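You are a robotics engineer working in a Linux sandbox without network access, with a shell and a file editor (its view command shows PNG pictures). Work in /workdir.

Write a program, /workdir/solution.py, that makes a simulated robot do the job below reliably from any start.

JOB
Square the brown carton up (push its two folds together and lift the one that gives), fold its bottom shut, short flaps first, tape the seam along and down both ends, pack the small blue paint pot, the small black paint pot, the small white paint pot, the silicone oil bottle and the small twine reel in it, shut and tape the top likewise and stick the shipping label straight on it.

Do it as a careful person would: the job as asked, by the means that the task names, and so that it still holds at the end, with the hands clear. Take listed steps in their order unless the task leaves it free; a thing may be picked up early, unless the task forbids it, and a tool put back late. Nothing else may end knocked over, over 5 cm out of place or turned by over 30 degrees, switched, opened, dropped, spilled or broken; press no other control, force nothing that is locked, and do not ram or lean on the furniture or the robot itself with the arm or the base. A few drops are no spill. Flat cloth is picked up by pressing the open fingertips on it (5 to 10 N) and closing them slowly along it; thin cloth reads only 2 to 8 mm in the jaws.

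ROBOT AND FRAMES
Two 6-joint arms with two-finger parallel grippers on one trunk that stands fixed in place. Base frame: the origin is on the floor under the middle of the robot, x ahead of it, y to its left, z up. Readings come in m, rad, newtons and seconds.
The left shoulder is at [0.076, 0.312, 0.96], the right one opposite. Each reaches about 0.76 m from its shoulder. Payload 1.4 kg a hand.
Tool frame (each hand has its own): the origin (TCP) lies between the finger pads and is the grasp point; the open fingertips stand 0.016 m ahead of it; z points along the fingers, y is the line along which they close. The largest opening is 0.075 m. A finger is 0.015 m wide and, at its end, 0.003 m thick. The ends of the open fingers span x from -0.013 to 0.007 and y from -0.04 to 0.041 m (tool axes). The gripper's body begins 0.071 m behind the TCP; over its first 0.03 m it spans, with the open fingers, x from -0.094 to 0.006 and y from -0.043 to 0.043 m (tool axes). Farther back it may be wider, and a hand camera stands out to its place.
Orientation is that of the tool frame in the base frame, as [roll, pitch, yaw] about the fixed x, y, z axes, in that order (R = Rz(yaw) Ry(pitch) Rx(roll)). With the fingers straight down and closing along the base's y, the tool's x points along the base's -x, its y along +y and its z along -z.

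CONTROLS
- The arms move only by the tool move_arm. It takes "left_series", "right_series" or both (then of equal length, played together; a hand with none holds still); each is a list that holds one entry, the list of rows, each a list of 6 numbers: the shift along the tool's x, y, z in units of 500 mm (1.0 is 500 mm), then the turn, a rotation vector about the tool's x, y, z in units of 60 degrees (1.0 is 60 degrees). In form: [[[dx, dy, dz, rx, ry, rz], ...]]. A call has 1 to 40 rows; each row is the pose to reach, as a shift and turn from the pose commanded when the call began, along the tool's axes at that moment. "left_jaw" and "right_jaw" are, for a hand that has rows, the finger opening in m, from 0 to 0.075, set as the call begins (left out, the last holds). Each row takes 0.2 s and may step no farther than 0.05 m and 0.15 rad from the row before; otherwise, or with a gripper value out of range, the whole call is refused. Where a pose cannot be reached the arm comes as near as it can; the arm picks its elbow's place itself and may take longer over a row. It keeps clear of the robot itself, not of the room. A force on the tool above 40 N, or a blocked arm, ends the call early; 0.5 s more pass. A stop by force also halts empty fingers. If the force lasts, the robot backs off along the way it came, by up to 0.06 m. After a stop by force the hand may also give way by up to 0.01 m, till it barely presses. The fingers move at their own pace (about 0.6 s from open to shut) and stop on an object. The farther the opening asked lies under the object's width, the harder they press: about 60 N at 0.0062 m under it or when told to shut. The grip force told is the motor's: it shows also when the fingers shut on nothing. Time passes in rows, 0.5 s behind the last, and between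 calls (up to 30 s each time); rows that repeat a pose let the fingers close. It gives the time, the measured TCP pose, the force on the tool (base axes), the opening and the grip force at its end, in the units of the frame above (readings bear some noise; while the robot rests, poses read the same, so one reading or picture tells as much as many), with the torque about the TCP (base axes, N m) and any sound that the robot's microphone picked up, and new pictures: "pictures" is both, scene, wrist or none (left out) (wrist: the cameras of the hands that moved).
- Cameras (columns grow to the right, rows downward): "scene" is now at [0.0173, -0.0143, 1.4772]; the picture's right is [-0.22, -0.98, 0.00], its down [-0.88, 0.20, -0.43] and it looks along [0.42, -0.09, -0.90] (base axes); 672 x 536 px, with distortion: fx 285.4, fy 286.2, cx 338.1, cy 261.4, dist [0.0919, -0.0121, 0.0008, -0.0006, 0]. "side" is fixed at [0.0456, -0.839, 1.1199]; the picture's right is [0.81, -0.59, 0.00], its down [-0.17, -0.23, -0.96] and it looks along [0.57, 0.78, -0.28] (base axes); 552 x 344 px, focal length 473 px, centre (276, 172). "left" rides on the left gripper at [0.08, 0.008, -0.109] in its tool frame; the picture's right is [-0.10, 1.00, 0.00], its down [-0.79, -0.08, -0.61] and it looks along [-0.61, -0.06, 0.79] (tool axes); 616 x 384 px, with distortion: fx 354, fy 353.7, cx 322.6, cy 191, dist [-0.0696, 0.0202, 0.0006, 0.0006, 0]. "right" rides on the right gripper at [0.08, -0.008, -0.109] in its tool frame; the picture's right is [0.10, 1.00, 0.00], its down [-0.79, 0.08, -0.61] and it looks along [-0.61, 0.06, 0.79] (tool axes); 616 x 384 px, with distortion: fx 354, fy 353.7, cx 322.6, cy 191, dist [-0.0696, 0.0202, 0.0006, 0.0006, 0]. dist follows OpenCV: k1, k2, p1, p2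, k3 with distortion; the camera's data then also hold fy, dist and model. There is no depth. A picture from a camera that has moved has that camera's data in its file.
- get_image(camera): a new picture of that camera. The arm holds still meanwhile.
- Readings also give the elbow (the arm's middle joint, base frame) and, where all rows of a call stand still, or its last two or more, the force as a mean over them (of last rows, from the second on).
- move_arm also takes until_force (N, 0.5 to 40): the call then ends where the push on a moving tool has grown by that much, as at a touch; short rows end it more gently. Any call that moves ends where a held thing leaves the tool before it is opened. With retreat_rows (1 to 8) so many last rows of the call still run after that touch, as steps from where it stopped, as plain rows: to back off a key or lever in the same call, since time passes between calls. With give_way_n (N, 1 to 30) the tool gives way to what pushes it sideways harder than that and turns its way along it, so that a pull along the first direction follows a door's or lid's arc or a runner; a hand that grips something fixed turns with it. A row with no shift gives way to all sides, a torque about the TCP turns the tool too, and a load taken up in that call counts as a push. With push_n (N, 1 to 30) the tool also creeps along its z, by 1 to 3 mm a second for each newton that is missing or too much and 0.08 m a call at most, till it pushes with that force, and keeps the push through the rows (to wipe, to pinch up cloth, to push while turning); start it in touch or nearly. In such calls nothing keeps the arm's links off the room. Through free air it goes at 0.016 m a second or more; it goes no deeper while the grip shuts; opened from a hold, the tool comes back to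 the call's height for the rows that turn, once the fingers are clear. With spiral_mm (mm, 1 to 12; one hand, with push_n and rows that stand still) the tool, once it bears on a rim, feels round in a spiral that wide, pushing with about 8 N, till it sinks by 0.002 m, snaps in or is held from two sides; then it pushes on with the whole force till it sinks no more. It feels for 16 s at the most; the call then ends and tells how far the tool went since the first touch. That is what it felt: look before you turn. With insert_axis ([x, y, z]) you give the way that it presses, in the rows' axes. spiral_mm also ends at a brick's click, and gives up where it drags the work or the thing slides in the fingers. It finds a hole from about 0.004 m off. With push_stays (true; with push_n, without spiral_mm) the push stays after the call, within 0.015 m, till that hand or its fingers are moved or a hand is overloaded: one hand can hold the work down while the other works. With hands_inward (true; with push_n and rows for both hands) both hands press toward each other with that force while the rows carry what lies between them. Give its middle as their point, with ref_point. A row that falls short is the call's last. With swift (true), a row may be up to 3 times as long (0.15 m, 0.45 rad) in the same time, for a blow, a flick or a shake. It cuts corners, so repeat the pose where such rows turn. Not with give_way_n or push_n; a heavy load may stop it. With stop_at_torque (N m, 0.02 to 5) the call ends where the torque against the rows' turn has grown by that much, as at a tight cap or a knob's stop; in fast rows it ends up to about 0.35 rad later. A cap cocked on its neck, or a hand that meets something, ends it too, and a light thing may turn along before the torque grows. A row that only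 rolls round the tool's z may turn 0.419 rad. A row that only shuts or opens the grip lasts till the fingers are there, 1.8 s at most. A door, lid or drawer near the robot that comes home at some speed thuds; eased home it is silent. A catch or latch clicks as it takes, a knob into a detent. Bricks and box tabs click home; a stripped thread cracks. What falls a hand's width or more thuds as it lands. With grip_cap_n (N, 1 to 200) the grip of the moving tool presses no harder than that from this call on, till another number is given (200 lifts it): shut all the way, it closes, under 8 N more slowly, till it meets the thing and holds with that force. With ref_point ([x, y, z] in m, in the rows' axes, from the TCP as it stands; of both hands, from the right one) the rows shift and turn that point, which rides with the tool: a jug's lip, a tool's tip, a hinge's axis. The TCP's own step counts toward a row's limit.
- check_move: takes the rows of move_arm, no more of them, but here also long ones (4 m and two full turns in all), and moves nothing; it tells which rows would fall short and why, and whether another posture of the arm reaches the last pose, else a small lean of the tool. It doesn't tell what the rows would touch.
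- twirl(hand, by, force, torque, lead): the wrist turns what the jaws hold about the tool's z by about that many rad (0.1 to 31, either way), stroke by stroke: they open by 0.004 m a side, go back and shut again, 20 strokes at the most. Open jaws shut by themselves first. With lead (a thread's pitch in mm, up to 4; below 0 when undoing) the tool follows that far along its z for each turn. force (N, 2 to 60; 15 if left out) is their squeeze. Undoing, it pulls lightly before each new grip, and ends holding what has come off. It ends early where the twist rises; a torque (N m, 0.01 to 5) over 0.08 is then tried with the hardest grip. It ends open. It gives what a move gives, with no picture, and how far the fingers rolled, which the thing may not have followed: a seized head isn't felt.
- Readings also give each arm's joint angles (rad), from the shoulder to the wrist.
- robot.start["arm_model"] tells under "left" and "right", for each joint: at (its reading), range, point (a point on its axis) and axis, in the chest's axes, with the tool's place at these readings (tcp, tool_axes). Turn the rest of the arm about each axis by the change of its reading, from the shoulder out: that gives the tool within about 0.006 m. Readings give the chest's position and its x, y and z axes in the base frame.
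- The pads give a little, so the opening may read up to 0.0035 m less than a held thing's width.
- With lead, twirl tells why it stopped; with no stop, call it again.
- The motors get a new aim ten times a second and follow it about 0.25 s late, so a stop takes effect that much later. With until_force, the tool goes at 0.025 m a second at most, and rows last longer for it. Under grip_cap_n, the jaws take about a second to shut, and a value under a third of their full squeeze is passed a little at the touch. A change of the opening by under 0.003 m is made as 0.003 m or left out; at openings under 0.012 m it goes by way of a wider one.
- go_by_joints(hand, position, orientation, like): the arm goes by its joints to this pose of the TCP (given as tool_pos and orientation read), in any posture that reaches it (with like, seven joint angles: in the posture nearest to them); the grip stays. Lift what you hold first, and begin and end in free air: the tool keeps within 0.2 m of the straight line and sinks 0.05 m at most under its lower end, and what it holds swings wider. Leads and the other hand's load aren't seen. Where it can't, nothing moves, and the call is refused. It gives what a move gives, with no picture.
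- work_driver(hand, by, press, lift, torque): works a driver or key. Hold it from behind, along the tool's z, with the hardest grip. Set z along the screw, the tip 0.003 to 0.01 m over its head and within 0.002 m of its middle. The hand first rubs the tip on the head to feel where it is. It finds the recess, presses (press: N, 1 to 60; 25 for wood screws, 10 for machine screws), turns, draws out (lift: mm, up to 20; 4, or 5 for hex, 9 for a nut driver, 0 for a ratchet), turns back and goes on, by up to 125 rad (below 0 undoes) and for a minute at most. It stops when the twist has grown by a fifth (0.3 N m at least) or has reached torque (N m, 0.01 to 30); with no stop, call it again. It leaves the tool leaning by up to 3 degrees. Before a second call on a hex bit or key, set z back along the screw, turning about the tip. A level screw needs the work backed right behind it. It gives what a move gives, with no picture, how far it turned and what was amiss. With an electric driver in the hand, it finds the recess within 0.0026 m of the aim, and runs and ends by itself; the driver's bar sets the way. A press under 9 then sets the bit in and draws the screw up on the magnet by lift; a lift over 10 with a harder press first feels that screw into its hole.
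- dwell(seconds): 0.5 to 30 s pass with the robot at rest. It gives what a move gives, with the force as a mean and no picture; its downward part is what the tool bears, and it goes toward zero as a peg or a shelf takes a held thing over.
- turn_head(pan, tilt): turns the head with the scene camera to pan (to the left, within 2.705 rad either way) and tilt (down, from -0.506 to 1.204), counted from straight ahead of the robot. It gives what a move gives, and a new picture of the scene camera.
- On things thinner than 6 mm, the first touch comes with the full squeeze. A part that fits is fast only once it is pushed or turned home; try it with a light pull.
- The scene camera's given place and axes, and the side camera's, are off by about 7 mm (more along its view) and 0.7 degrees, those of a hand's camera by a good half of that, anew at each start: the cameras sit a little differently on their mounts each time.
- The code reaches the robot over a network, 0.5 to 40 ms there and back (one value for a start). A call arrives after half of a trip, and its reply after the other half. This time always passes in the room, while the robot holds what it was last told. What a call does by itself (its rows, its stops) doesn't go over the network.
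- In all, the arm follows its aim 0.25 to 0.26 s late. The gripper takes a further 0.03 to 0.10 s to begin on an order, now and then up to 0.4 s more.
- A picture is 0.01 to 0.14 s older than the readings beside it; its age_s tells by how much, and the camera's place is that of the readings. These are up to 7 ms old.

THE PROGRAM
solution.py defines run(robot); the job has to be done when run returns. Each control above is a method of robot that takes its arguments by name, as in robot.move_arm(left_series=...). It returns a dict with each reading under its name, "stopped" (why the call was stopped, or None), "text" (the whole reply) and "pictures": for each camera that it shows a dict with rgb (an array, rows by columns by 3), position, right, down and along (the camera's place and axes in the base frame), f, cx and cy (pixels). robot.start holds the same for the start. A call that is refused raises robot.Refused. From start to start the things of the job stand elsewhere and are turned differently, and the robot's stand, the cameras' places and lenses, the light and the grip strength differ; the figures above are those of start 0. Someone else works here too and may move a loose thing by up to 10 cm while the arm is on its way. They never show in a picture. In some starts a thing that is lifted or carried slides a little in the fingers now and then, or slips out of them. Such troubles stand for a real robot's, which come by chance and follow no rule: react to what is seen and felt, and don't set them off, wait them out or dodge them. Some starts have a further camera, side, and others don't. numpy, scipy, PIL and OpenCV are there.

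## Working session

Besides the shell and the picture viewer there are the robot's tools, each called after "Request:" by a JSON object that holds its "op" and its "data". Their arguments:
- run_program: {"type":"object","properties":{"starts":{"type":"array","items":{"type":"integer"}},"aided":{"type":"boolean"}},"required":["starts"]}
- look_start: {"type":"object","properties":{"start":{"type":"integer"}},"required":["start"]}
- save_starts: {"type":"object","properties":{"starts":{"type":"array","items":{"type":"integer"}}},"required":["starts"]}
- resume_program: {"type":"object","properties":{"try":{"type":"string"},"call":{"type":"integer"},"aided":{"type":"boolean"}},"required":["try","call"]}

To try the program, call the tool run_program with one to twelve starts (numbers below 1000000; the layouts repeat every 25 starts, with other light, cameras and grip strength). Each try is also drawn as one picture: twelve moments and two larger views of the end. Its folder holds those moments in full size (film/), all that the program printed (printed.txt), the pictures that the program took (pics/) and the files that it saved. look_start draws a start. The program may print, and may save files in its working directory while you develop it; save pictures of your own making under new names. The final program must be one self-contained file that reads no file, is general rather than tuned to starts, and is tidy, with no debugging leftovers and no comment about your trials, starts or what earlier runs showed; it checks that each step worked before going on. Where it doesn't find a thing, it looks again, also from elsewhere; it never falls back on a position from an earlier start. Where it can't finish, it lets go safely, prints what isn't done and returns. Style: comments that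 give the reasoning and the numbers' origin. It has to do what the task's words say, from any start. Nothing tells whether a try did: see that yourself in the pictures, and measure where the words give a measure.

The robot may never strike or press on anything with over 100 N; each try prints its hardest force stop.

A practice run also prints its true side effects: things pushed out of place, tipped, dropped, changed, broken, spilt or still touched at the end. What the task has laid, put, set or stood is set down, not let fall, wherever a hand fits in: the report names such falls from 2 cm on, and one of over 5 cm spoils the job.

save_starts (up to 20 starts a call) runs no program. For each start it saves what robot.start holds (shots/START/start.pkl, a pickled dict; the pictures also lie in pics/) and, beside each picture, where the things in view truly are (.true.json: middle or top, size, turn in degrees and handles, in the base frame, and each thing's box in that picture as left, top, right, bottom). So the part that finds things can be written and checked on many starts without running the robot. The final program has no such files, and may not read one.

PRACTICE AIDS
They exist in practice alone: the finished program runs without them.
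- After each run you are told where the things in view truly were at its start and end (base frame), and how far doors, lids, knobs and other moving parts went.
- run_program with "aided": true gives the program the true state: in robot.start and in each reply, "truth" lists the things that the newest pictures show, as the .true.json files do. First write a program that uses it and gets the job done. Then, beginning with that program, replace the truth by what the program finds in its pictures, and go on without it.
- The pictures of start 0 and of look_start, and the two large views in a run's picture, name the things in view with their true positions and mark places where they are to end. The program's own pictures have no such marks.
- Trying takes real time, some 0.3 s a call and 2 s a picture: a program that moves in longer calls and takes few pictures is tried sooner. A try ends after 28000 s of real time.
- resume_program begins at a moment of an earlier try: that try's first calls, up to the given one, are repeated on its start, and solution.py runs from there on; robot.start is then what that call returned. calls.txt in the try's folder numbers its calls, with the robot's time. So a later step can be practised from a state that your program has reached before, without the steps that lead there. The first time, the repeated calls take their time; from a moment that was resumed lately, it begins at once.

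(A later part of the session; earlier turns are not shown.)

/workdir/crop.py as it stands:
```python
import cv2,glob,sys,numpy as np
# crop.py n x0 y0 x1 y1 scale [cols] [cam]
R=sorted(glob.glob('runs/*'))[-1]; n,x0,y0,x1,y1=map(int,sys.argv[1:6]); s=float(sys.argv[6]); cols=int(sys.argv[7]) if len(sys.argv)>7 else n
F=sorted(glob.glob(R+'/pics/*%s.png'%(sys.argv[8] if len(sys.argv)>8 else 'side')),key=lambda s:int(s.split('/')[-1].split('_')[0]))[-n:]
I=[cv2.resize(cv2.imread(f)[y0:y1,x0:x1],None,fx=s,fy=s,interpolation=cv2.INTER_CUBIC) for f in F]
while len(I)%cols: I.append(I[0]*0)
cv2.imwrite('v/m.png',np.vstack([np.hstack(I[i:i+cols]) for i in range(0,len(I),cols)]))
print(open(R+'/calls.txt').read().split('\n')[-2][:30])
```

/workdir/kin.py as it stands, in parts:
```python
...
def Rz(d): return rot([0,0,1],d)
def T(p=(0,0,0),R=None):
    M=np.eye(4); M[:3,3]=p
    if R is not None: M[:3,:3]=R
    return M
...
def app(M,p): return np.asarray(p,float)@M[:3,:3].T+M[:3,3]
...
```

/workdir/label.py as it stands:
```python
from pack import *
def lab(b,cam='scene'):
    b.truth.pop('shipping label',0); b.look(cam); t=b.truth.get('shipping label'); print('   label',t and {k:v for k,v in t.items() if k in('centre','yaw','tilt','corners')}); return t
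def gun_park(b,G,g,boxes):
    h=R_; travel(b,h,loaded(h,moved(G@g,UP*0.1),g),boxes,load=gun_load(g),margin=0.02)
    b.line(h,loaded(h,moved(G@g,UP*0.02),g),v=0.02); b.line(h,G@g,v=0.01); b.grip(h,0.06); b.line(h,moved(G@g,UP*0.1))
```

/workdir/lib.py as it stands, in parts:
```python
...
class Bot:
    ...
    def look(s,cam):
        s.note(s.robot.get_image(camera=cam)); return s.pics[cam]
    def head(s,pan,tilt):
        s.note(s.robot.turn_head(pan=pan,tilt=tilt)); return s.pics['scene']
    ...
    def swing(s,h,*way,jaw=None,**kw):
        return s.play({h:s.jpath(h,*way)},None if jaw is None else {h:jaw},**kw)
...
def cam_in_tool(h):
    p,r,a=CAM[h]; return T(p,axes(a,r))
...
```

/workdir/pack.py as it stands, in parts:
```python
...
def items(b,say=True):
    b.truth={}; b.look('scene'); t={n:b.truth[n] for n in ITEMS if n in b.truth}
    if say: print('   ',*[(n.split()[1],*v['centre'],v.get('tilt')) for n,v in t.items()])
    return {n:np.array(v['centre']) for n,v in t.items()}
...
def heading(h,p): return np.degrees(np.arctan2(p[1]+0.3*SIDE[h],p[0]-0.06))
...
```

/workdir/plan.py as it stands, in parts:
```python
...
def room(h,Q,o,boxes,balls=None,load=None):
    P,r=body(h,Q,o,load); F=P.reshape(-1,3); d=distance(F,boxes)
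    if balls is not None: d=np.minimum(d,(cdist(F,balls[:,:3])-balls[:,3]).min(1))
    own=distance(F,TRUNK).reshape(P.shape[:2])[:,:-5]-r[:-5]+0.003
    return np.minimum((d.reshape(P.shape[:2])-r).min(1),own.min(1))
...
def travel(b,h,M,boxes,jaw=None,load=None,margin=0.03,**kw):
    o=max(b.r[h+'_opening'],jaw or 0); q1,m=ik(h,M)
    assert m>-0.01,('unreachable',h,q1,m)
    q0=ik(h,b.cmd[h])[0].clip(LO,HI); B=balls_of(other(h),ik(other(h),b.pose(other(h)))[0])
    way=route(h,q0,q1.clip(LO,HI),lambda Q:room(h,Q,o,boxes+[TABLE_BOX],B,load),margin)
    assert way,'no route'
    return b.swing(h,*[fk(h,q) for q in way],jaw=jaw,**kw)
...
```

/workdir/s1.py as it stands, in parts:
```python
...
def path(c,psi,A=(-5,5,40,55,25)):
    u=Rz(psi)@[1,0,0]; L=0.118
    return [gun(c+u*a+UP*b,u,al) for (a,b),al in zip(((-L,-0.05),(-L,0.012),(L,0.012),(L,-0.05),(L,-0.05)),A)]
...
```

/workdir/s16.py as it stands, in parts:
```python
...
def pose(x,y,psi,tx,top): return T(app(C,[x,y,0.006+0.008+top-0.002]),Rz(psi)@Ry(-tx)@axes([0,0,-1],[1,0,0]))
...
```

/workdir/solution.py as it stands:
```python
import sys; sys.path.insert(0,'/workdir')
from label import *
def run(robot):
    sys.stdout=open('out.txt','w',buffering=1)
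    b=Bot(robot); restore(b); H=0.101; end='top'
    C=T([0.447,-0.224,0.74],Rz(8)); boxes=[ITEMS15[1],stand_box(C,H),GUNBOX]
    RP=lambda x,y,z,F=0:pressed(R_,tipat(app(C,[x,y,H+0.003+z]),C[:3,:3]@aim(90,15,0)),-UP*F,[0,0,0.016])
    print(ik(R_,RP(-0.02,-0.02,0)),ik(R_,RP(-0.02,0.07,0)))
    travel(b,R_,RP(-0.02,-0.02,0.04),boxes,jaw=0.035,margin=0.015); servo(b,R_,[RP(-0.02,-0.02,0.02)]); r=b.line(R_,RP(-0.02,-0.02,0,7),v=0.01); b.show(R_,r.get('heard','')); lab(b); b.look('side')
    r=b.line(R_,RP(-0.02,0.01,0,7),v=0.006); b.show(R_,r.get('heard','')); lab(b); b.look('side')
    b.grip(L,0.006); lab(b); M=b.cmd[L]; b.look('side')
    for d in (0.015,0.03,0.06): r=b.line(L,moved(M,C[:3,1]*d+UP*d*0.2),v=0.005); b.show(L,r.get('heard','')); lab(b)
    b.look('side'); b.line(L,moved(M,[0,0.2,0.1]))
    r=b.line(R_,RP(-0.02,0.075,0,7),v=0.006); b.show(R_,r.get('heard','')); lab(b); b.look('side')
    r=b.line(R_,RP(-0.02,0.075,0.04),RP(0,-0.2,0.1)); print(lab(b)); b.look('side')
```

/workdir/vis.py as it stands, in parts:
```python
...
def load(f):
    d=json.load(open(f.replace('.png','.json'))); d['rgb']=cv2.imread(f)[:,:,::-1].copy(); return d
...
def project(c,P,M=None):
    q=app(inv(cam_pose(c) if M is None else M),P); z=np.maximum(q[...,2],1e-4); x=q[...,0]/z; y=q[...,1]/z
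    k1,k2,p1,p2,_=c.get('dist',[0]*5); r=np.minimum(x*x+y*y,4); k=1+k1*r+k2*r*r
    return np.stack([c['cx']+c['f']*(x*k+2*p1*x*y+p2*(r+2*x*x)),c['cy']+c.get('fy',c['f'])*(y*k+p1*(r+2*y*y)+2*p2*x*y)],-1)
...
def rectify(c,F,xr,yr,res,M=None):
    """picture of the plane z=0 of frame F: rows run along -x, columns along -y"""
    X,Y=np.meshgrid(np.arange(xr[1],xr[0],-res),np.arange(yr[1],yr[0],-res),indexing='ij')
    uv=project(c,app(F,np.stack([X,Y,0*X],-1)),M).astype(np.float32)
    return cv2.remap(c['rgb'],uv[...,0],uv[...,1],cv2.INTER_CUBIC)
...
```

Request:
{"op": "resume_program", "data": {"try": "069_start15", "call": 966, "aided": true}}

```text
start 15: the program ran to its end; ended at 968 s after 25 calls; force stops 0; side effects: none; picture: runs/070_start15/film.png
truly, at the start (base frame, m): brown carton middle [0.475, -0.122, 0.742], turned -90.0 degrees; small blue paint pot middle [0.383, 0.095, 0.776], turned 95.0 degrees; brown carton inside top [0.43, -0.122, 0.821], turned -90.0 degrees; small black paint pot middle [0.366, 0.171, 0.776], turned 103.0 degrees; small white paint pot middle [0.349, 0.247, 0.776], turned 111.0 degrees; silicone oil bottle middle [0.454, 0.144, 0.783], turned 103.0 degrees; small twine reel middle [0.434, 0.232, 0.772], turned -77.0 degrees; shipping label middle [0.589, 0.14, 0.815], turned -90.0 degrees; brown carton left bottom flap middle [0.389, -0.094, 0.748], turned to 0.0 degrees (shut 90.0, open 0.0); brown carton front bottom flap middle [0.385, -0.122, 0.742], turned to 0.0 degrees (shut 90.0, open 0.0); brown carton left wall middle [0.475, -0.094, 0.748], turned to 2.0 degrees (shut 90.0, open 0.0); brown carton back bottom flap middle [0.385, -0.277, 0.751], turned to 0.0 degrees (shut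 90.0, open 0.0); brown carton right bottom flap middle [0.389, -0.305, 0.744], turned to -0.0 degrees (shut 90.0, open 0.0); brown carton back wall middle [0.475, -0.277, 0.751], turned to 178.0 degrees (shut 90.0, open 0.0); brown carton right wall middle [0.475, -0.305, 0.744], turned to 2.0 degrees (shut 90.0, open 0.0); brown carton left top flap middle [0.561, -0.094, 0.748], turned to 0.0 degrees (shut 90.0, open 0.0)
truly, at the end (base frame, m): brown carton middle [0.361, -0.18, 0.792], turned 96.0 degrees; shipping label middle [0.421, -0.143, 0.845], turned -174.0 degrees; brown carton right top flap middle [0.433, -0.101, 0.839], turned to 89.7 degrees (shut 90.0, open 0.0); brown carton right wall middle [0.428, -0.062, 0.792], turned to 87.5 degrees (shut 90.0, open 0.0); brown carton back top flap middle [0.478, -0.161, 0.843], turned to 90.0 degrees (shut 90.0, open 0.0); brown carton left wall middle [0.451, -0.275, 0.792], turned to 87.5 degrees (shut 90.0, open 0.0); brown carton left top flap middle [0.445, -0.236, 0.831], turned to 102.2 degrees (shut 90.0, open 0.0); brown carton front top flap middle [0.4, -0.176, 0.843], turned to 90.0 degrees (shut 90.0, open 0.0); order board middle [0.407, 0.18, 0.743], turned 102.0 degrees; red tape gun middle [0.437, -0.577, 0.769], turned 19.0 degrees; brown carton back wall middle [0.518, -0.157, 0.792], turned to 92.5 degrees (shut 90.0, open 0.0); label feeder middle [0.615, 0.14, 0.777], turned -90.0 degrees; brown carton left bottom flap middle [0.445, -0.236, 0.745], turned to 89.7 degrees (shut 90.0, open 0.0); red painting t-shirt middle [0.656, -0.729, 0.775], its own corners (two of the hem, then the upper outer ends) [[0.596, -0.753, 0.741], [0.647, -0.706, 0.741], [0.762, -0.74, 0.741], [0.68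, -0.768, 0.741]], the middle of its top edge [0.672, -0.751, 0.816], 17% lying open; yellow towel middle [0.685, 0.336, 0.762], its own corners [[0.629, 0.38, 0.741], [0.591, 0.296, 0.768], [0.617, 0.269, 0.741], [0.825, 0.274, 0.743]], 28% lying open
truly, parts that move: brown carton left bottom flap turns from 90 (shut) to 0 (open) degrees: 0 at the start, 0 to 89.7 on the way, 89.7 at the end; brown carton front bottom flap turns from 90 (shut) to 0 (open) degrees: 0 at the start, 0 to 90 on the way, 90 at the end; brown carton left wall turns from 90 (shut) to 0 (open) degrees: 2 at the start, 2 to 87.5 on the way, 87.5 at the end; brown carton back bottom flap turns from 90 (shut) to 0 (open) degrees: 0 at the start, 0 to 90 on the way, 90 at the end; brown carton right bottom flap turns from 90 (shut) to 0 (open) degrees: -0 at the start, -0 to -0 on the way, -0 at the end; brown carton back wall turns from 90 (shut) to 0 (open) degrees: 178 at the start, 92.5 to 178 on the way, 92.5 at the end; brown carton right wall turns from 90 (shut) to 0 (open) degrees: 2 at the start, 2 to 87.5 on the way, 87.5 at the end; brown carton left top flap turns from 90 (shut) to 0 (open) degrees: 0 at the start, 0 to 102.3 on the way, 102.2 at the end
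```

```bash
cd /workdir; cat runs/070_start15/out.txt | cut -c1-150 | sed "s/'centre': //;s/'//g"; python3 crop.py 6 170 100 350 260 1.1 6
```

```text
restored from /workdir/runs/069_start15/log.pkl
(array([ 0.123,  0.468,  1.713,  0.965,  1.309, -1.588]), np.float64(0.471306443832721)) (array([ 0.36 ,  0.484,  1.689,  0.91 ,  1.315, -1.342]), np.
   r off [-1. -2.  1.] F [1.6, 0.1, 1.1]
[3] t954.3  right p [ 0.425 -0.258  0.859] err [ 4.7 -2.4 16.1] [-0.5 -1.7 -0.3] F [-1.7, 0.5, 4.7] o 0.0347 0.0 
   label {[0.428, -0.2, 0.853], yaw: -172.0, tilt: 2}
[4] t955.8  right p [ 0.425 -0.249  0.858] err [  8.7 -22.8  15.3] [-4.4 -2.1 -1.4] F [0.9, -2.3, 4.6] o 0.0347 0.1 
   label {[0.428, -0.2, 0.853], yaw: -172.0, tilt: 1}
   label {[0.428, -0.199, 0.851], yaw: -172.0, tilt: 0}
[6] t958.3  left p [ 0.418 -0.154  0.879] err [ 1.6 -9.4 22.4] [-2.7 -4.  -1.2] F [0.2, -1.3, 0.1] o 0.0064 0.0 
   label {[0.428, -0.199, 0.85], yaw: -172.0, tilt: 0}
[7] t959.6  left p [ 0.416 -0.138  0.879] err [ 1.4 -8.  19. ] [-2.2 -3.6 -0.9] F [0.7, -1.2, 0.2] o 0.0064 0.1 
   label {[0.428, -0.198, 0.845], yaw: -172.0, tilt: 0}
[8] t961.6  left p [ 0.41  -0.102  0.868] err [-0.1 -1.9  2.4] [-0.1 -1.3  0. ] F [0.0, -0.1, -0.3] o 0.0067 0.1 
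   label {[0.428, -0.198, 0.845], yaw: -172.0, tilt: 0}
  SHORT left row 5 (row 5: joint 6 at its end (1 is at the shoulder); short by 0.025 m and 0.017 rad)
[10] t965.8  right p [ 0.415 -0.19   0.858] err [  7.6 -26.   15.5] [-5.2 -2.1 -1.4] F [-1.4, -4.8, 6.8] o 0.035 0.4 
   label {[0.421, -0.143, 0.845], yaw: -174.0, tilt: 0}
  SHORT right row 10 (row 10: joint 4 at its end (1 is at the shoulder); short by 0.025 m and 0.017 rad)
   label {[0.421, -0.143, 0.845], yaw: -174.0, tilt: 0}
{name: shipping label, [0.421, -0.143, 0.845], size: [0.076, 0.114, 0.0], yaw: -174.0, tilt: 0, foot_top_z: [0.845, 0.846]}
991 968.4 s get_image
```

View /workdir/v/m.png

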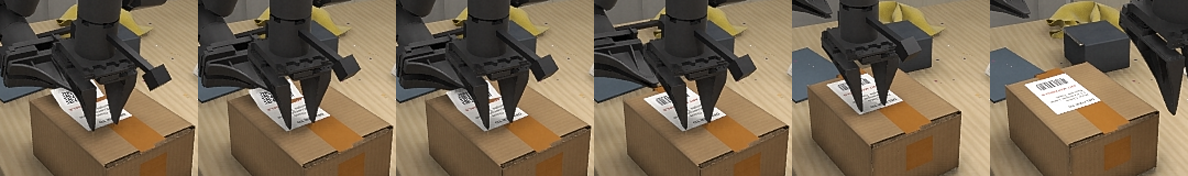

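```bash
cd /workdir; python3 - <<'E'
import cv2,numpy as np
print(cv2.__version__,hasattr(cv2,'SIFT_create'))
rows=[]
for S in ((0,3,7,11),(14,18,21,24)):
    rows.append(np.hstack([cv2.resize(cv2.imread(f'shots/{s}/pics/000_scene.png')[20:400,100:600],(350,266),interpolation=cv2.INTER_AREA) for s in S]))
    rows.append(np.hstack([cv2.resize(cv2.imread(f'shots/{s}/pics/000_right.png'),(350,218),interpolation=cv2.INTER_AREA) for s in S]))
cv2.imwrite('v/m.png',np.vstack(rows))
E
```

```text
4.12.0 True
```

View /workdir/v/m.png

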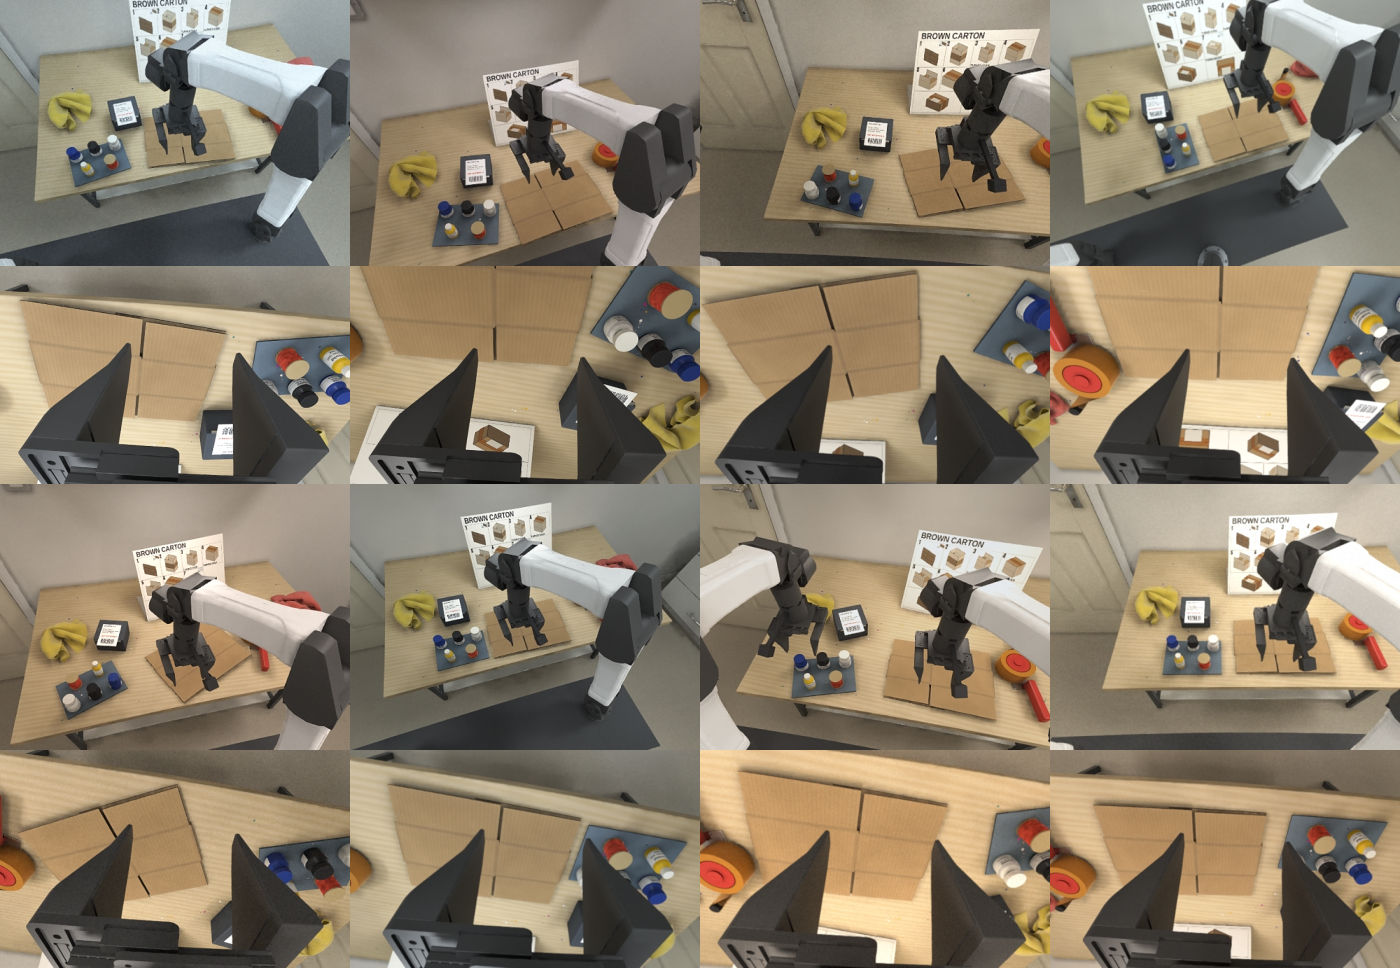

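```bash
cd /workdir; cat > survey.py <<'E'
import sys; sys.path.insert(0,'/workdir')
from pack import *
PARK={'left':T([0.2,0.58,1.0],aim(50,10)),'right':T([0.2,-0.58,1.0],aim(-50,10))}
def run(robot):
    sys.stdout=open('out.txt','w',buffering=1)
    b=Bot(robot); data=[]; rs=np.random.default_rng(int(1e4*b.r['head pan, tilt'][1]))
    boxes=[box(T([0.6,0,0.78]),[0.8,1.8,0.1]),box(T([0.85,-0.15,0.87]),[0.36,0.7,0.3])]
    def keep(cam,**k): p=b.look(cam); data.append(dict(cam=cam,pic=p,r={k:v for k,v in b.r.items() if k!='pictures'},truth=dict(b.truth),cmd=dict(b.cmd),**k))
    for h in HANDS: b.swing(h,PARK[h])
    for pan,tilt in ((-0.35,1.0),(0.0,0.95),(-0.7,1.0)): b.head(pan,tilt); keep('scene')
    for h in HANDS:
        n=0
        while n<22:
            p=np.array([rs.uniform(0.3,0.58),rs.uniform(-0.25,0.3) if h==L else rs.uniform(-0.55,0.1),rs.uniform(0.88,0.98)])
            M=T(p,aim(heading(h,p)+rs.uniform(-50,50),rs.uniform(0,75),rs.uniform(-115,115))); q,m=ik(h,M); c=M@cam_in_tool(h)
            d=c[:3,:3]@[0,-0.25,1]; t=c[:3,3]+d*(0.74-c[2,3])/d[2]
            if m<0.12 or d[2]>-0.45 or not(0.38<t[0]<0.75 and -0.5<t[1]<0.25) or room(h,q[None],0,boxes)[0]<0.03: continue
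            q0=ik(h,b.pose(h))[0]; travel(b,h,M,boxes,jaw=0,margin=0.025); keep(h,q0=q0); n+=1
        travel(b,h,PARK[h],boxes)
    pickle.dump(data,open('survey.pkl','wb'))
E
cp survey.py solution.py
```

```text
(no output)
```

Request:
{"op": "run_program", "data": {"starts": [15,3,18], "aided": true}}

```text
start 15: the program ran to its end; ended at 138 s after 98 calls; force stops 0; side effects: none; picture: runs/071_start15/film.png
truly, at the start (base frame, m): brown carton middle [0.475, -0.122, 0.742], turned -90.0 degrees; small blue paint pot middle [0.383, 0.095, 0.776], turned 95.0 degrees; brown carton inside top [0.43, -0.122, 0.821], turned -90.0 degrees; small black paint pot middle [0.366, 0.171, 0.776], turned 103.0 degrees; small white paint pot middle [0.349, 0.247, 0.776], turned 111.0 degrees; silicone oil bottle middle [0.454, 0.144, 0.783], turned 103.0 degrees; small twine reel middle [0.434, 0.232, 0.772], turned -77.0 degrees; shipping label middle [0.589, 0.14, 0.815], turned -90.0 degrees; brown carton left bottom flap middle [0.389, -0.094, 0.748], turned to 0.0 degrees (shut 90.0, open 0.0); brown carton front bottom flap middle [0.385, -0.122, 0.742], turned to 0.0 degrees (shut 90.0, open 0.0); brown carton left wall middle [0.475, -0.094, 0.748], turned to 2.0 degrees (shut 90.0, open 0.0); brown carton back bottom flap middle [0.385, -0.277, 0.751], turned to 0.0 degrees (shut 90.0, open 0.0); brown carton right bottom flap middle [0.389, -0.305, 0.744], turned to -0.0 degrees (shut 90.0, open 0.0); brown carton back wall middle [0.475, -0.277, 0.751], turned to 178.0 degrees (shut 90.0, open 0.0); brown carton right wall middle [0.475, -0.305, 0.744], turned to 2.0 degrees (shut 90.0, open 0.0); brown carton left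 top flap middle [0.561, -0.094, 0.748], turned to 0.0 degrees (shut 90.0, open 0.0)
truly, at the end (base frame, m): brown carton middle [0.475, -0.122, 0.742], turned -90.0 degrees; small blue paint pot middle [0.383, 0.095, 0.776], turned 95.0 degrees; brown carton inside top [0.43, -0.122, 0.821], turned -90.0 degrees; small black paint pot middle [0.366, 0.171, 0.776], turned 103.0 degrees; small white paint pot middle [0.349, 0.247, 0.776], turned 111.0 degrees; silicone oil bottle middle [0.454, 0.144, 0.783], turned 103.0 degrees; small twine reel middle [0.434, 0.232, 0.772], turned -77.0 degrees; shipping label middle [0.589, 0.14, 0.815], turned -90.0 degrees; red tape gun middle [0.506, -0.51, 0.769], turned 0.0 degrees; brown carton right bottom flap middle [0.389, -0.305, 0.744], turned to -0.0 degrees (shut 90.0, open 0.0); brown carton back bottom flap middle [0.385, -0.277, 0.751], turned to 0.0 degrees (shut 90.0, open 0.0)
truly, parts that move: brown carton left bottom flap turns from 90 (shut) to 0 (open) degrees: 0 at the start, 0 to 0 on the way, 0 at the end; brown carton front bottom flap turns from 90 (shut) to 0 (open) degrees: 0 at the start, 0 to 0 on the way, 0 at the end; brown carton left wall turns from 90 (shut) to 0 (open) degrees: 2 at the start, 2 to 2 on the way, 2 at the end; brown carton back bottom flap turns from 90 (shut) to 0 (open) degrees: 0 at the start, 0 to 0 on the way, 0 at the end; brown carton right bottom flap turns from 90 (shut) to 0 (open) degrees: -0 at the start, -0 to -0 on the way, -0 at the end; brown carton back wall turns from 90 (shut) to 0 (open) degrees: 178 at the start, 178 to 178 on the way, 178 at the end; brown carton right wall turns from 90 (shut) to 0 (open) degrees: 2 at the start, 2 to 2 on the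 way, 2 at the end; brown carton left top flap turns from 90 (shut) to 0 (open) degrees: 0 at the start, 0 to 0 on the way, 0 at the end

start 3: the program ran to its end; ended at 140 s after 98 calls; force stops 0; side effects: none; picture: runs/071_start3/film.png
truly, at the start (base frame, m): brown carton middle [0.37, -0.211, 0.742], turned -87.0 degrees; small blue paint pot middle [0.431, 0.11, 0.776], turned -114.0 degrees; brown carton inside top [0.326, -0.213, 0.821], turned -87.0 degrees; small black paint pot middle [0.41, 0.035, 0.776], turned -106.0 degrees; small white paint pot middle [0.389, -0.04, 0.776], turned -98.0 degrees; silicone oil bottle middle [0.345, 0.1, 0.783], turned -106.0 degrees; small twine reel middle [0.321, 0.013, 0.772], turned 74.0 degrees; shipping label middle [0.535, -0.023, 0.815], turned -99.0 degrees; brown carton left wall middle [0.369, -0.183, 0.748], turned to 2.0 degrees (shut 90.0, open 0.0); brown carton left bottom flap middle [0.283, -0.188, 0.748], turned to 0.0 degrees (shut 90.0, open 0.0); brown carton front bottom flap middle [0.28, -0.216, 0.742], turned to 0.0 degrees (shut 90.0, open 0.0); brown carton left top flap middle [0.455, -0.179, 0.748], turned to 0.0 degrees (shut 90.0, open 0.0); brown carton front top flap middle [0.46, -0.206, 0.742], turned to 0.0 degrees (shut 90.0, open 0.0); brown carton back wall middle [0.379, -0.365, 0.751], turned to 178.0 degrees (shut 90.0, open 0.0); brown carton back bottom flap middle [0.289, -0.37, 0.751], turned to 0.0 degrees (shut 90.0, open 0.0); brown carton right wall middle [0.38, -0.393, 0.744], turned to 2.0 degrees (shut 90.0, open 0.0)
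truly, at the end (base frame, m): brown carton middle [0.37, -0.211, 0.742], turned -87.0 degrees; small blue paint pot middle [0.431, 0.11, 0.776], turned -114.0 degrees; brown carton inside top [0.326, -0.213, 0.821], turned -87.0 degrees; small black paint pot middle [0.41, 0.035, 0.776], turned -106.0 degrees; small white paint pot middle [0.389, -0.04, 0.776], turned -98.0 degrees; silicone oil bottle middle [0.345, 0.1, 0.783], turned -106.0 degrees; small twine reel middle [0.321, 0.013, 0.772], turned 74.0 degrees; shipping label middle [0.535, -0.023, 0.815], turned -99.0 degrees; brown carton right bottom flap middle [0.294, -0.398, 0.744], turned to -0.0 degrees (shut 90.0, open 0.0); brown carton back bottom flap middle [0.289, -0.37, 0.751], turned to 0.0 degrees (shut 90.0, open 0.0); brown carton right wall middle [0.38, -0.393, 0.744], turned to 2.0 degrees (shut 90.0, open 0.0); red tape gun middle [0.455, -0.584, 0.769], turned -9.0 degrees; brown carton back wall middle [0.379, -0.365, 0.751], turned to 178.0 degrees (shut 90.0, open 0.0); brown carton right top flap middle [0.466, -0.388, 0.744], turned to -0.0 degrees (shut 90.0, open 0.0); brown carton back top flap middle [0.469, -0.361, 0.751], turned to 0.0 degrees (shut 90.0, open 0.0); brown carton front bottom flap middle [0.28, -0.216, 0.742], turned to 0.0 degrees (shut 90.0, open 0.0)
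truly, parts that move: brown carton left wall turns from 90 (shut) to 0 (open) degrees: 2 at the start, 2 to 2 on the way, 2 at the end; brown carton left bottom flap turns from 90 (shut) to 0 (open) degrees: 0 at the start, 0 to 0 on the way, 0 at the end; brown carton front bottom flap turns from 90 (shut) to 0 (open) degrees: 0 at the start, 0 to 0 on the way, 0 at the end; brown carton left top flap turns from 90 (shut) to 0 (open) degrees: 0 at the start, 0 to 0 on the way, 0 at the end; brown carton front top flap turns from 90 (shut) to 0 (open) degrees: 0 at the start, 0 to 0 on the way, 0 at the end; brown carton back wall turns from 90 (shut) to 0 (open) degrees: 178 at the start, 178 to 178 on the way, 178 at the end; brown carton back bottom flap turns from 90 (shut) to 0 (open) degrees: 0 at the start, 0 to 0 on the way, 0 at the end; brown carton right wall turns from 90 (shut) to 0 (open) degrees: 2 at the start, 2 to 2 on the way, 2 at the end

start 18: the program ran to its end; ended at 167 s after 98 calls; force stops 0; side effects: none; picture: runs/071_start18/film.png
truly, at the start (base frame, m): brown carton middle [0.511, -0.14, 0.742], turned -92.0 degrees; small blue paint pot middle [0.512, 0.173, 0.776], turned -98.0 degrees; brown carton inside top [0.466, -0.139, 0.821], turned -92.0 degrees; small black paint pot middle [0.512, 0.095, 0.776], turned -90.0 degrees; small white paint pot middle [0.512, 0.017, 0.776], turned -82.0 degrees; silicone oil bottle middle [0.432, 0.14, 0.783], turned -90.0 degrees; small twine reel middle [0.432, 0.05, 0.772], turned 90.0 degrees; shipping label middle [0.639, 0.09, 0.815], turned -90.0 degrees; brown carton left bottom flap middle [0.425, -0.11, 0.748], turned to 0.0 degrees (shut 90.0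, open 0.0); brown carton front bottom flap middle [0.421, -0.137, 0.742], turned to -0.0 degrees (shut 90.0, open 0.0); brown carton back bottom flap middle [0.416, -0.292, 0.751], turned to 0.0 degrees (shut 90.0, open 0.0); brown carton left wall middle [0.512, -0.113, 0.748], turned to 2.0 degrees (shut 90.0, open 0.0); brown carton right bottom flap middle [0.419, -0.32, 0.744], turned to -0.0 degrees (shut 90.0, open 0.0); brown carton back wall middle [0.506, -0.295, 0.751], turned to 178.0 degrees (shut 90.0, open 0.0); brown carton right wall middle [0.505, -0.323, 0.744], turned to 2.0 degrees (shut 90.0, open 0.0); order board middle [0.47, 0.095, 0.743], turned -90.0 degrees
truly, at the end (base frame, m): small blue paint pot middle [0.512, 0.173, 0.776], turned -98.0 degrees; brown carton inside top [0.466, -0.139, 0.821], turned -92.0 degrees; small black paint pot middle [0.512, 0.095, 0.776], turned -90.0 degrees; small white paint pot middle [0.512, 0.017, 0.776], turned -82.0 degrees; silicone oil bottle middle [0.432, 0.14, 0.783], turned -90.0 degrees; small twine reel middle [0.432, 0.05, 0.772], turned 90.0 degrees; shipping label middle [0.639, 0.09, 0.815], turned -90.0 degrees; brown carton right bottom flap middle [0.419, -0.32, 0.744], turned to -0.0 degrees (shut 90.0, open 0.0); brown carton back bottom flap middle [0.416, -0.292, 0.751], turned to 0.0 degrees (shut 90.0, open 0.0); red tape gun middle [0.556, -0.559, 0.769], turned 0.0 degrees
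truly, parts that move: brown carton left bottom flap turns from 90 (shut) to 0 (open) degrees: 0 at the start, 0 to 0 on the way, 0 at the end; brown carton front bottom flap turns from 90 (shut) to 0 (open) degrees: -0 at the start, -0 to -0 on the way, -0 at the end; brown carton back bottom flap turns from 90 (shut) to 0 (open) degrees: 0 at the start, 0 to 0 on the way, 0 at the end; brown carton left wall turns from 90 (shut) to 0 (open) degrees: 2 at the start, 2 to 2 on the way, 2 at the end; brown carton right bottom flap turns from 90 (shut) to 0 (open) degrees: -0 at the start, -0 to -0 on the way, -0 at the end; brown carton back wall turns from 90 (shut) to 0 (open) degrees: 178 at the start, 178 to 178 on the way, 178 at the end; brown carton right wall turns from 90 (shut) to 0 (open) degrees: 2 at the start, 2 to 2 on the way, 2 at the end; brown carton left top flap turns from 90 (shut) to 0 (open) degrees: 0 at the start, 0 to 0 on the way, 0 at the end
```

```bash
cd /workdir; python3 - <<'E'
import pickle,numpy as np,cv2
from vis import *
D=pickle.load(open('runs/071_start18/survey.pkl','rb')); print(D[0]['pic'].keys(),[k for k in D[5]['r']])
I=[rectify(d['pic'],T([0,0,0.74]),(0.25,0.85),(-0.55,0.35),0.002)[:,:,::-1] for d in (D[0],D[4],D[7],D[12],D[27],D[33])]
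cv2.imwrite('v/m.png',np.vstack([np.hstack(I[:3]),np.hstack(I[3:])]))
E
```

```text
dict_keys(['position', 'right', 'down', 'along', 'f', 'cx', 'cy', 'fy', 'dist', 'model', 'age_s', 'rgb']) ['stopped', 'text', 'time', 'left_tool_pos', 'left_orientation', 'left_ft_force', 'left_wrist_torque', 'left_opening', 'left_finger_force', 'left_joint angles', 'left_elbow', 'right_tool_pos', 'right_orientation', 'right_ft_force', 'right_wrist_torque', 'right_opening', 'right_finger_force', 'right_joint angles', 'right_elbow', "left joints allow a turn about the tool's z of", 'chest position', 'chest axes', 'head pan, tilt', 'truth']
```

View /workdir/v/m.png

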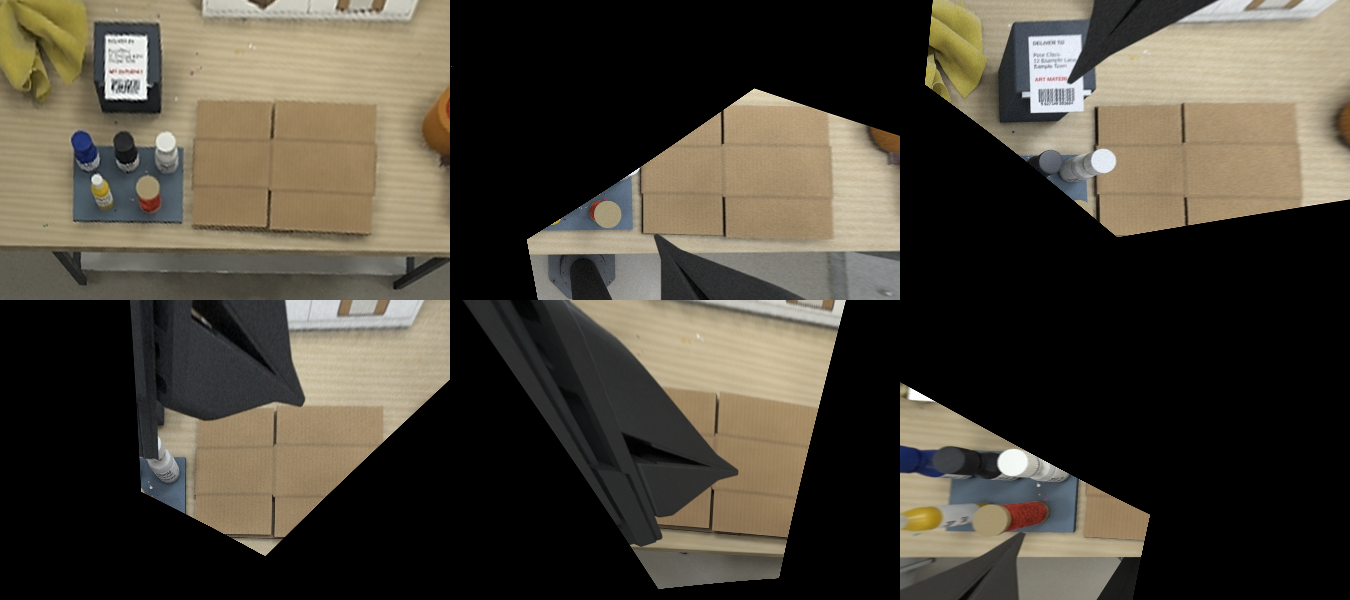

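```bash
cd /workdir; python3 - <<'E'
import pickle,numpy as np,cv2
from vis import *
D=pickle.load(open('runs/071_start15/survey.pkl','rb')); t=D[-1]['truth']
for n,v in t.items():
    if 'carton' in n or 'gun' in n or 'board' in n: print(n[6:],*[v.get(k,'') for k in('centre','size','pivot','foot_top_z','handles')])
D=pickle.load(open('runs/071_start18/survey.pkl','rb'))
I=[D[i]['pic']['rgb'][:,:,::-1] for i in (4,27)]
cv2.imwrite('v/m.png',np.hstack(I))
E
```

```text
carton [0.475, -0.122, 0.742] [0.21, 0.101, 0.004]  [0.74, 0.743] 
carton inside  [0.198, 0.143]   
carton left bottom flap [0.389, -0.094, 0.748]  [0.428, -0.094, 0.748]  [[0.358, -0.119, 0.749]]
carton front bottom flap [0.385, -0.122, 0.742]  [0.424, -0.122, 0.742]  [[0.354, -0.088, 0.742]]
carton left wall [0.475, -0.094, 0.748]  [0.475, -0.172, 0.749]  
carton back bottom flap [0.385, -0.277, 0.751]  [0.424, -0.277, 0.751]  [[0.354, -0.311, 0.751]]
carton right bottom flap [0.389, -0.305, 0.744]  [0.428, -0.305, 0.744]  [[0.358, -0.28, 0.744]]
carton back wall [0.475, -0.277, 0.751]  [0.475, -0.382, 0.749]  
carton right wall [0.475, -0.305, 0.744]  [0.475, -0.227, 0.743]  
carton left top flap [0.561, -0.094, 0.748]  [0.522, -0.094, 0.748]  [[0.592, -0.094, 0.748]]
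pe gun [0.506, -0.51, 0.769] [0.307, 0.125, 0.058]  [0.74, 0.798] [[0.412, -0.527, 0.769]]
board [0.407, 0.18, 0.743] [0.22, 0.15, 0.006]  [0.74, 0.746] 
carton front top flap [0.565, -0.122, 0.742]  [0.526, -0.122, 0.742]  [[0.596, -0.122, 0.742]]
carton back top flap [0.565, -0.277, 0.751]  [0.526, -0.277, 0.751]  [[0.596, -0.277, 0.751]]
carton right top flap [0.561, -0.305, 0.744]  [0.522, -0.305, 0.744]  [[0.592, -0.305, 0.744]]
```

View /workdir/v/m.png

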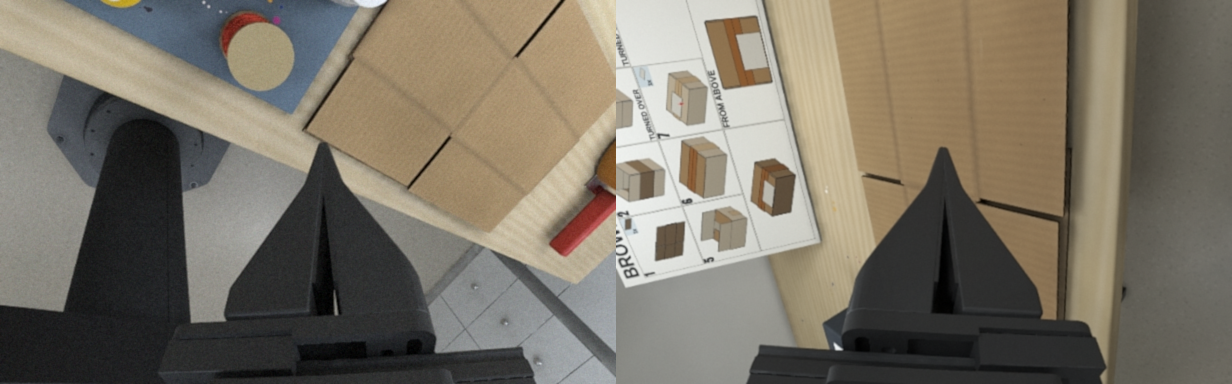

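```bash
cd /workdir; cat > c1.py <<'E'
import pickle,numpy as np,cv2,json,glob
from vis import *
np.set_printoptions(precision=2,suppress=True,linewidth=200)
def chroma(rgb):
    l=np.log(cv2.GaussianBlur(rgb.astype(np.float32),(0,0),0.8)+4); return np.dstack([l[...,0]-l[...,1],l[...,1]-l[...,2],l.mean(2)])
out={'scene':[],'right':[]}
for s in range(25):
    S=pickle.load(open(f'shots/{s}/start.pkl','rb')); t={}
    for f in glob.glob(f'shots/{s}/pics/*.true.json'):
        j=json.load(open(f)); j=j if isinstance(j,list) else j.get('things',j); t.update({x['name']:x for x in j})
    c=t['brown carton']; K=T([*c['centre'][:2],0.745],Rz(c['yaw']+90))
    for cam in out:
        p=S['pictures'][cam]; C=chroma(p['rgb'])
        def at(P):
            uv=project(p,app(K,P)).round().astype(int); k=(uv[:,0]>=0)&(uv[:,0]<C.shape[1])&(uv[:,1]>=0)&(uv[:,1]<C.shape[0]); v=C[uv[k,1],uv[k,0]]; return v[(v[:,2]>4.3)&(v[:,0]>0.0)&(v[:,1]>0.05)]
        a=at(np.array([[x,y,0] for x in np.arange(-.1,.1,.004) for y in np.arange(-.23,.08,.004)])); b=at(np.array([[x,y,0] for x in np.arange(.15,.2,.004) for y in np.arange(-.3,.1,.004)]+[[x,y,0] for x in np.arange(-.1,.15,.004) for y in np.arange(-.32,-.285,.004)]))
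        if len(a)>30 and len(b)>30: out[cam].append(np.r_[np.median(b,0),np.median(a,0)-np.median(b,0),1.48*np.median(abs(a-np.median(a,0)),0)[:2],1.48*np.median(abs(b-np.median(b,0)),0)[:2]])
for cam,v in out.items():
    v=np.array(v); print(cam,len(v)); print((np.percentile(v,[0,10,50,90,100],axis=0)*100).round(0).astype(int))
E
python3 c1.py
```

```text
Traceback (most recent call last):
  File "/workdir/c1.py", line 11, in <module>
    c=t['brown carton']; K=T([*c['centre'][:2],0.745],Rz(c['yaw']+90))
      ~^^^^^^^^^^^^^^^^
KeyError: 'brown carton'
```

```bash
cd /workdir; sed -i "s|    c=t\['brown carton'\]; |    if 'brown carton' not in t: continue\n    c=t['brown carton']; |" c1.py; python3 c1.py
```

```text
scene 23
[[  2   7 498   8  10 -36   0   1   0   1]
 [  5  15 507   8  11 -34   1   1   1   1]
 [ 12  23 518   9  12 -31   1   1   1   1]
 [ 14  26 527  10  12 -25   1   2   3   3]
 [ 16  26 533  18  32 -22   1   3   4   4]]
right 23
[[  5  18 514   7   9 -36   0   1   0   1]
 [  8  19 516   8  10 -34   0   1   1   1]
 [ 11  23 527   9  11 -32   1   1   1   2]
 [ 15  28 534  10  11 -28   1   1   3   2]
 [ 19  32 541  11  12 -23   1   1   5   4]]
```

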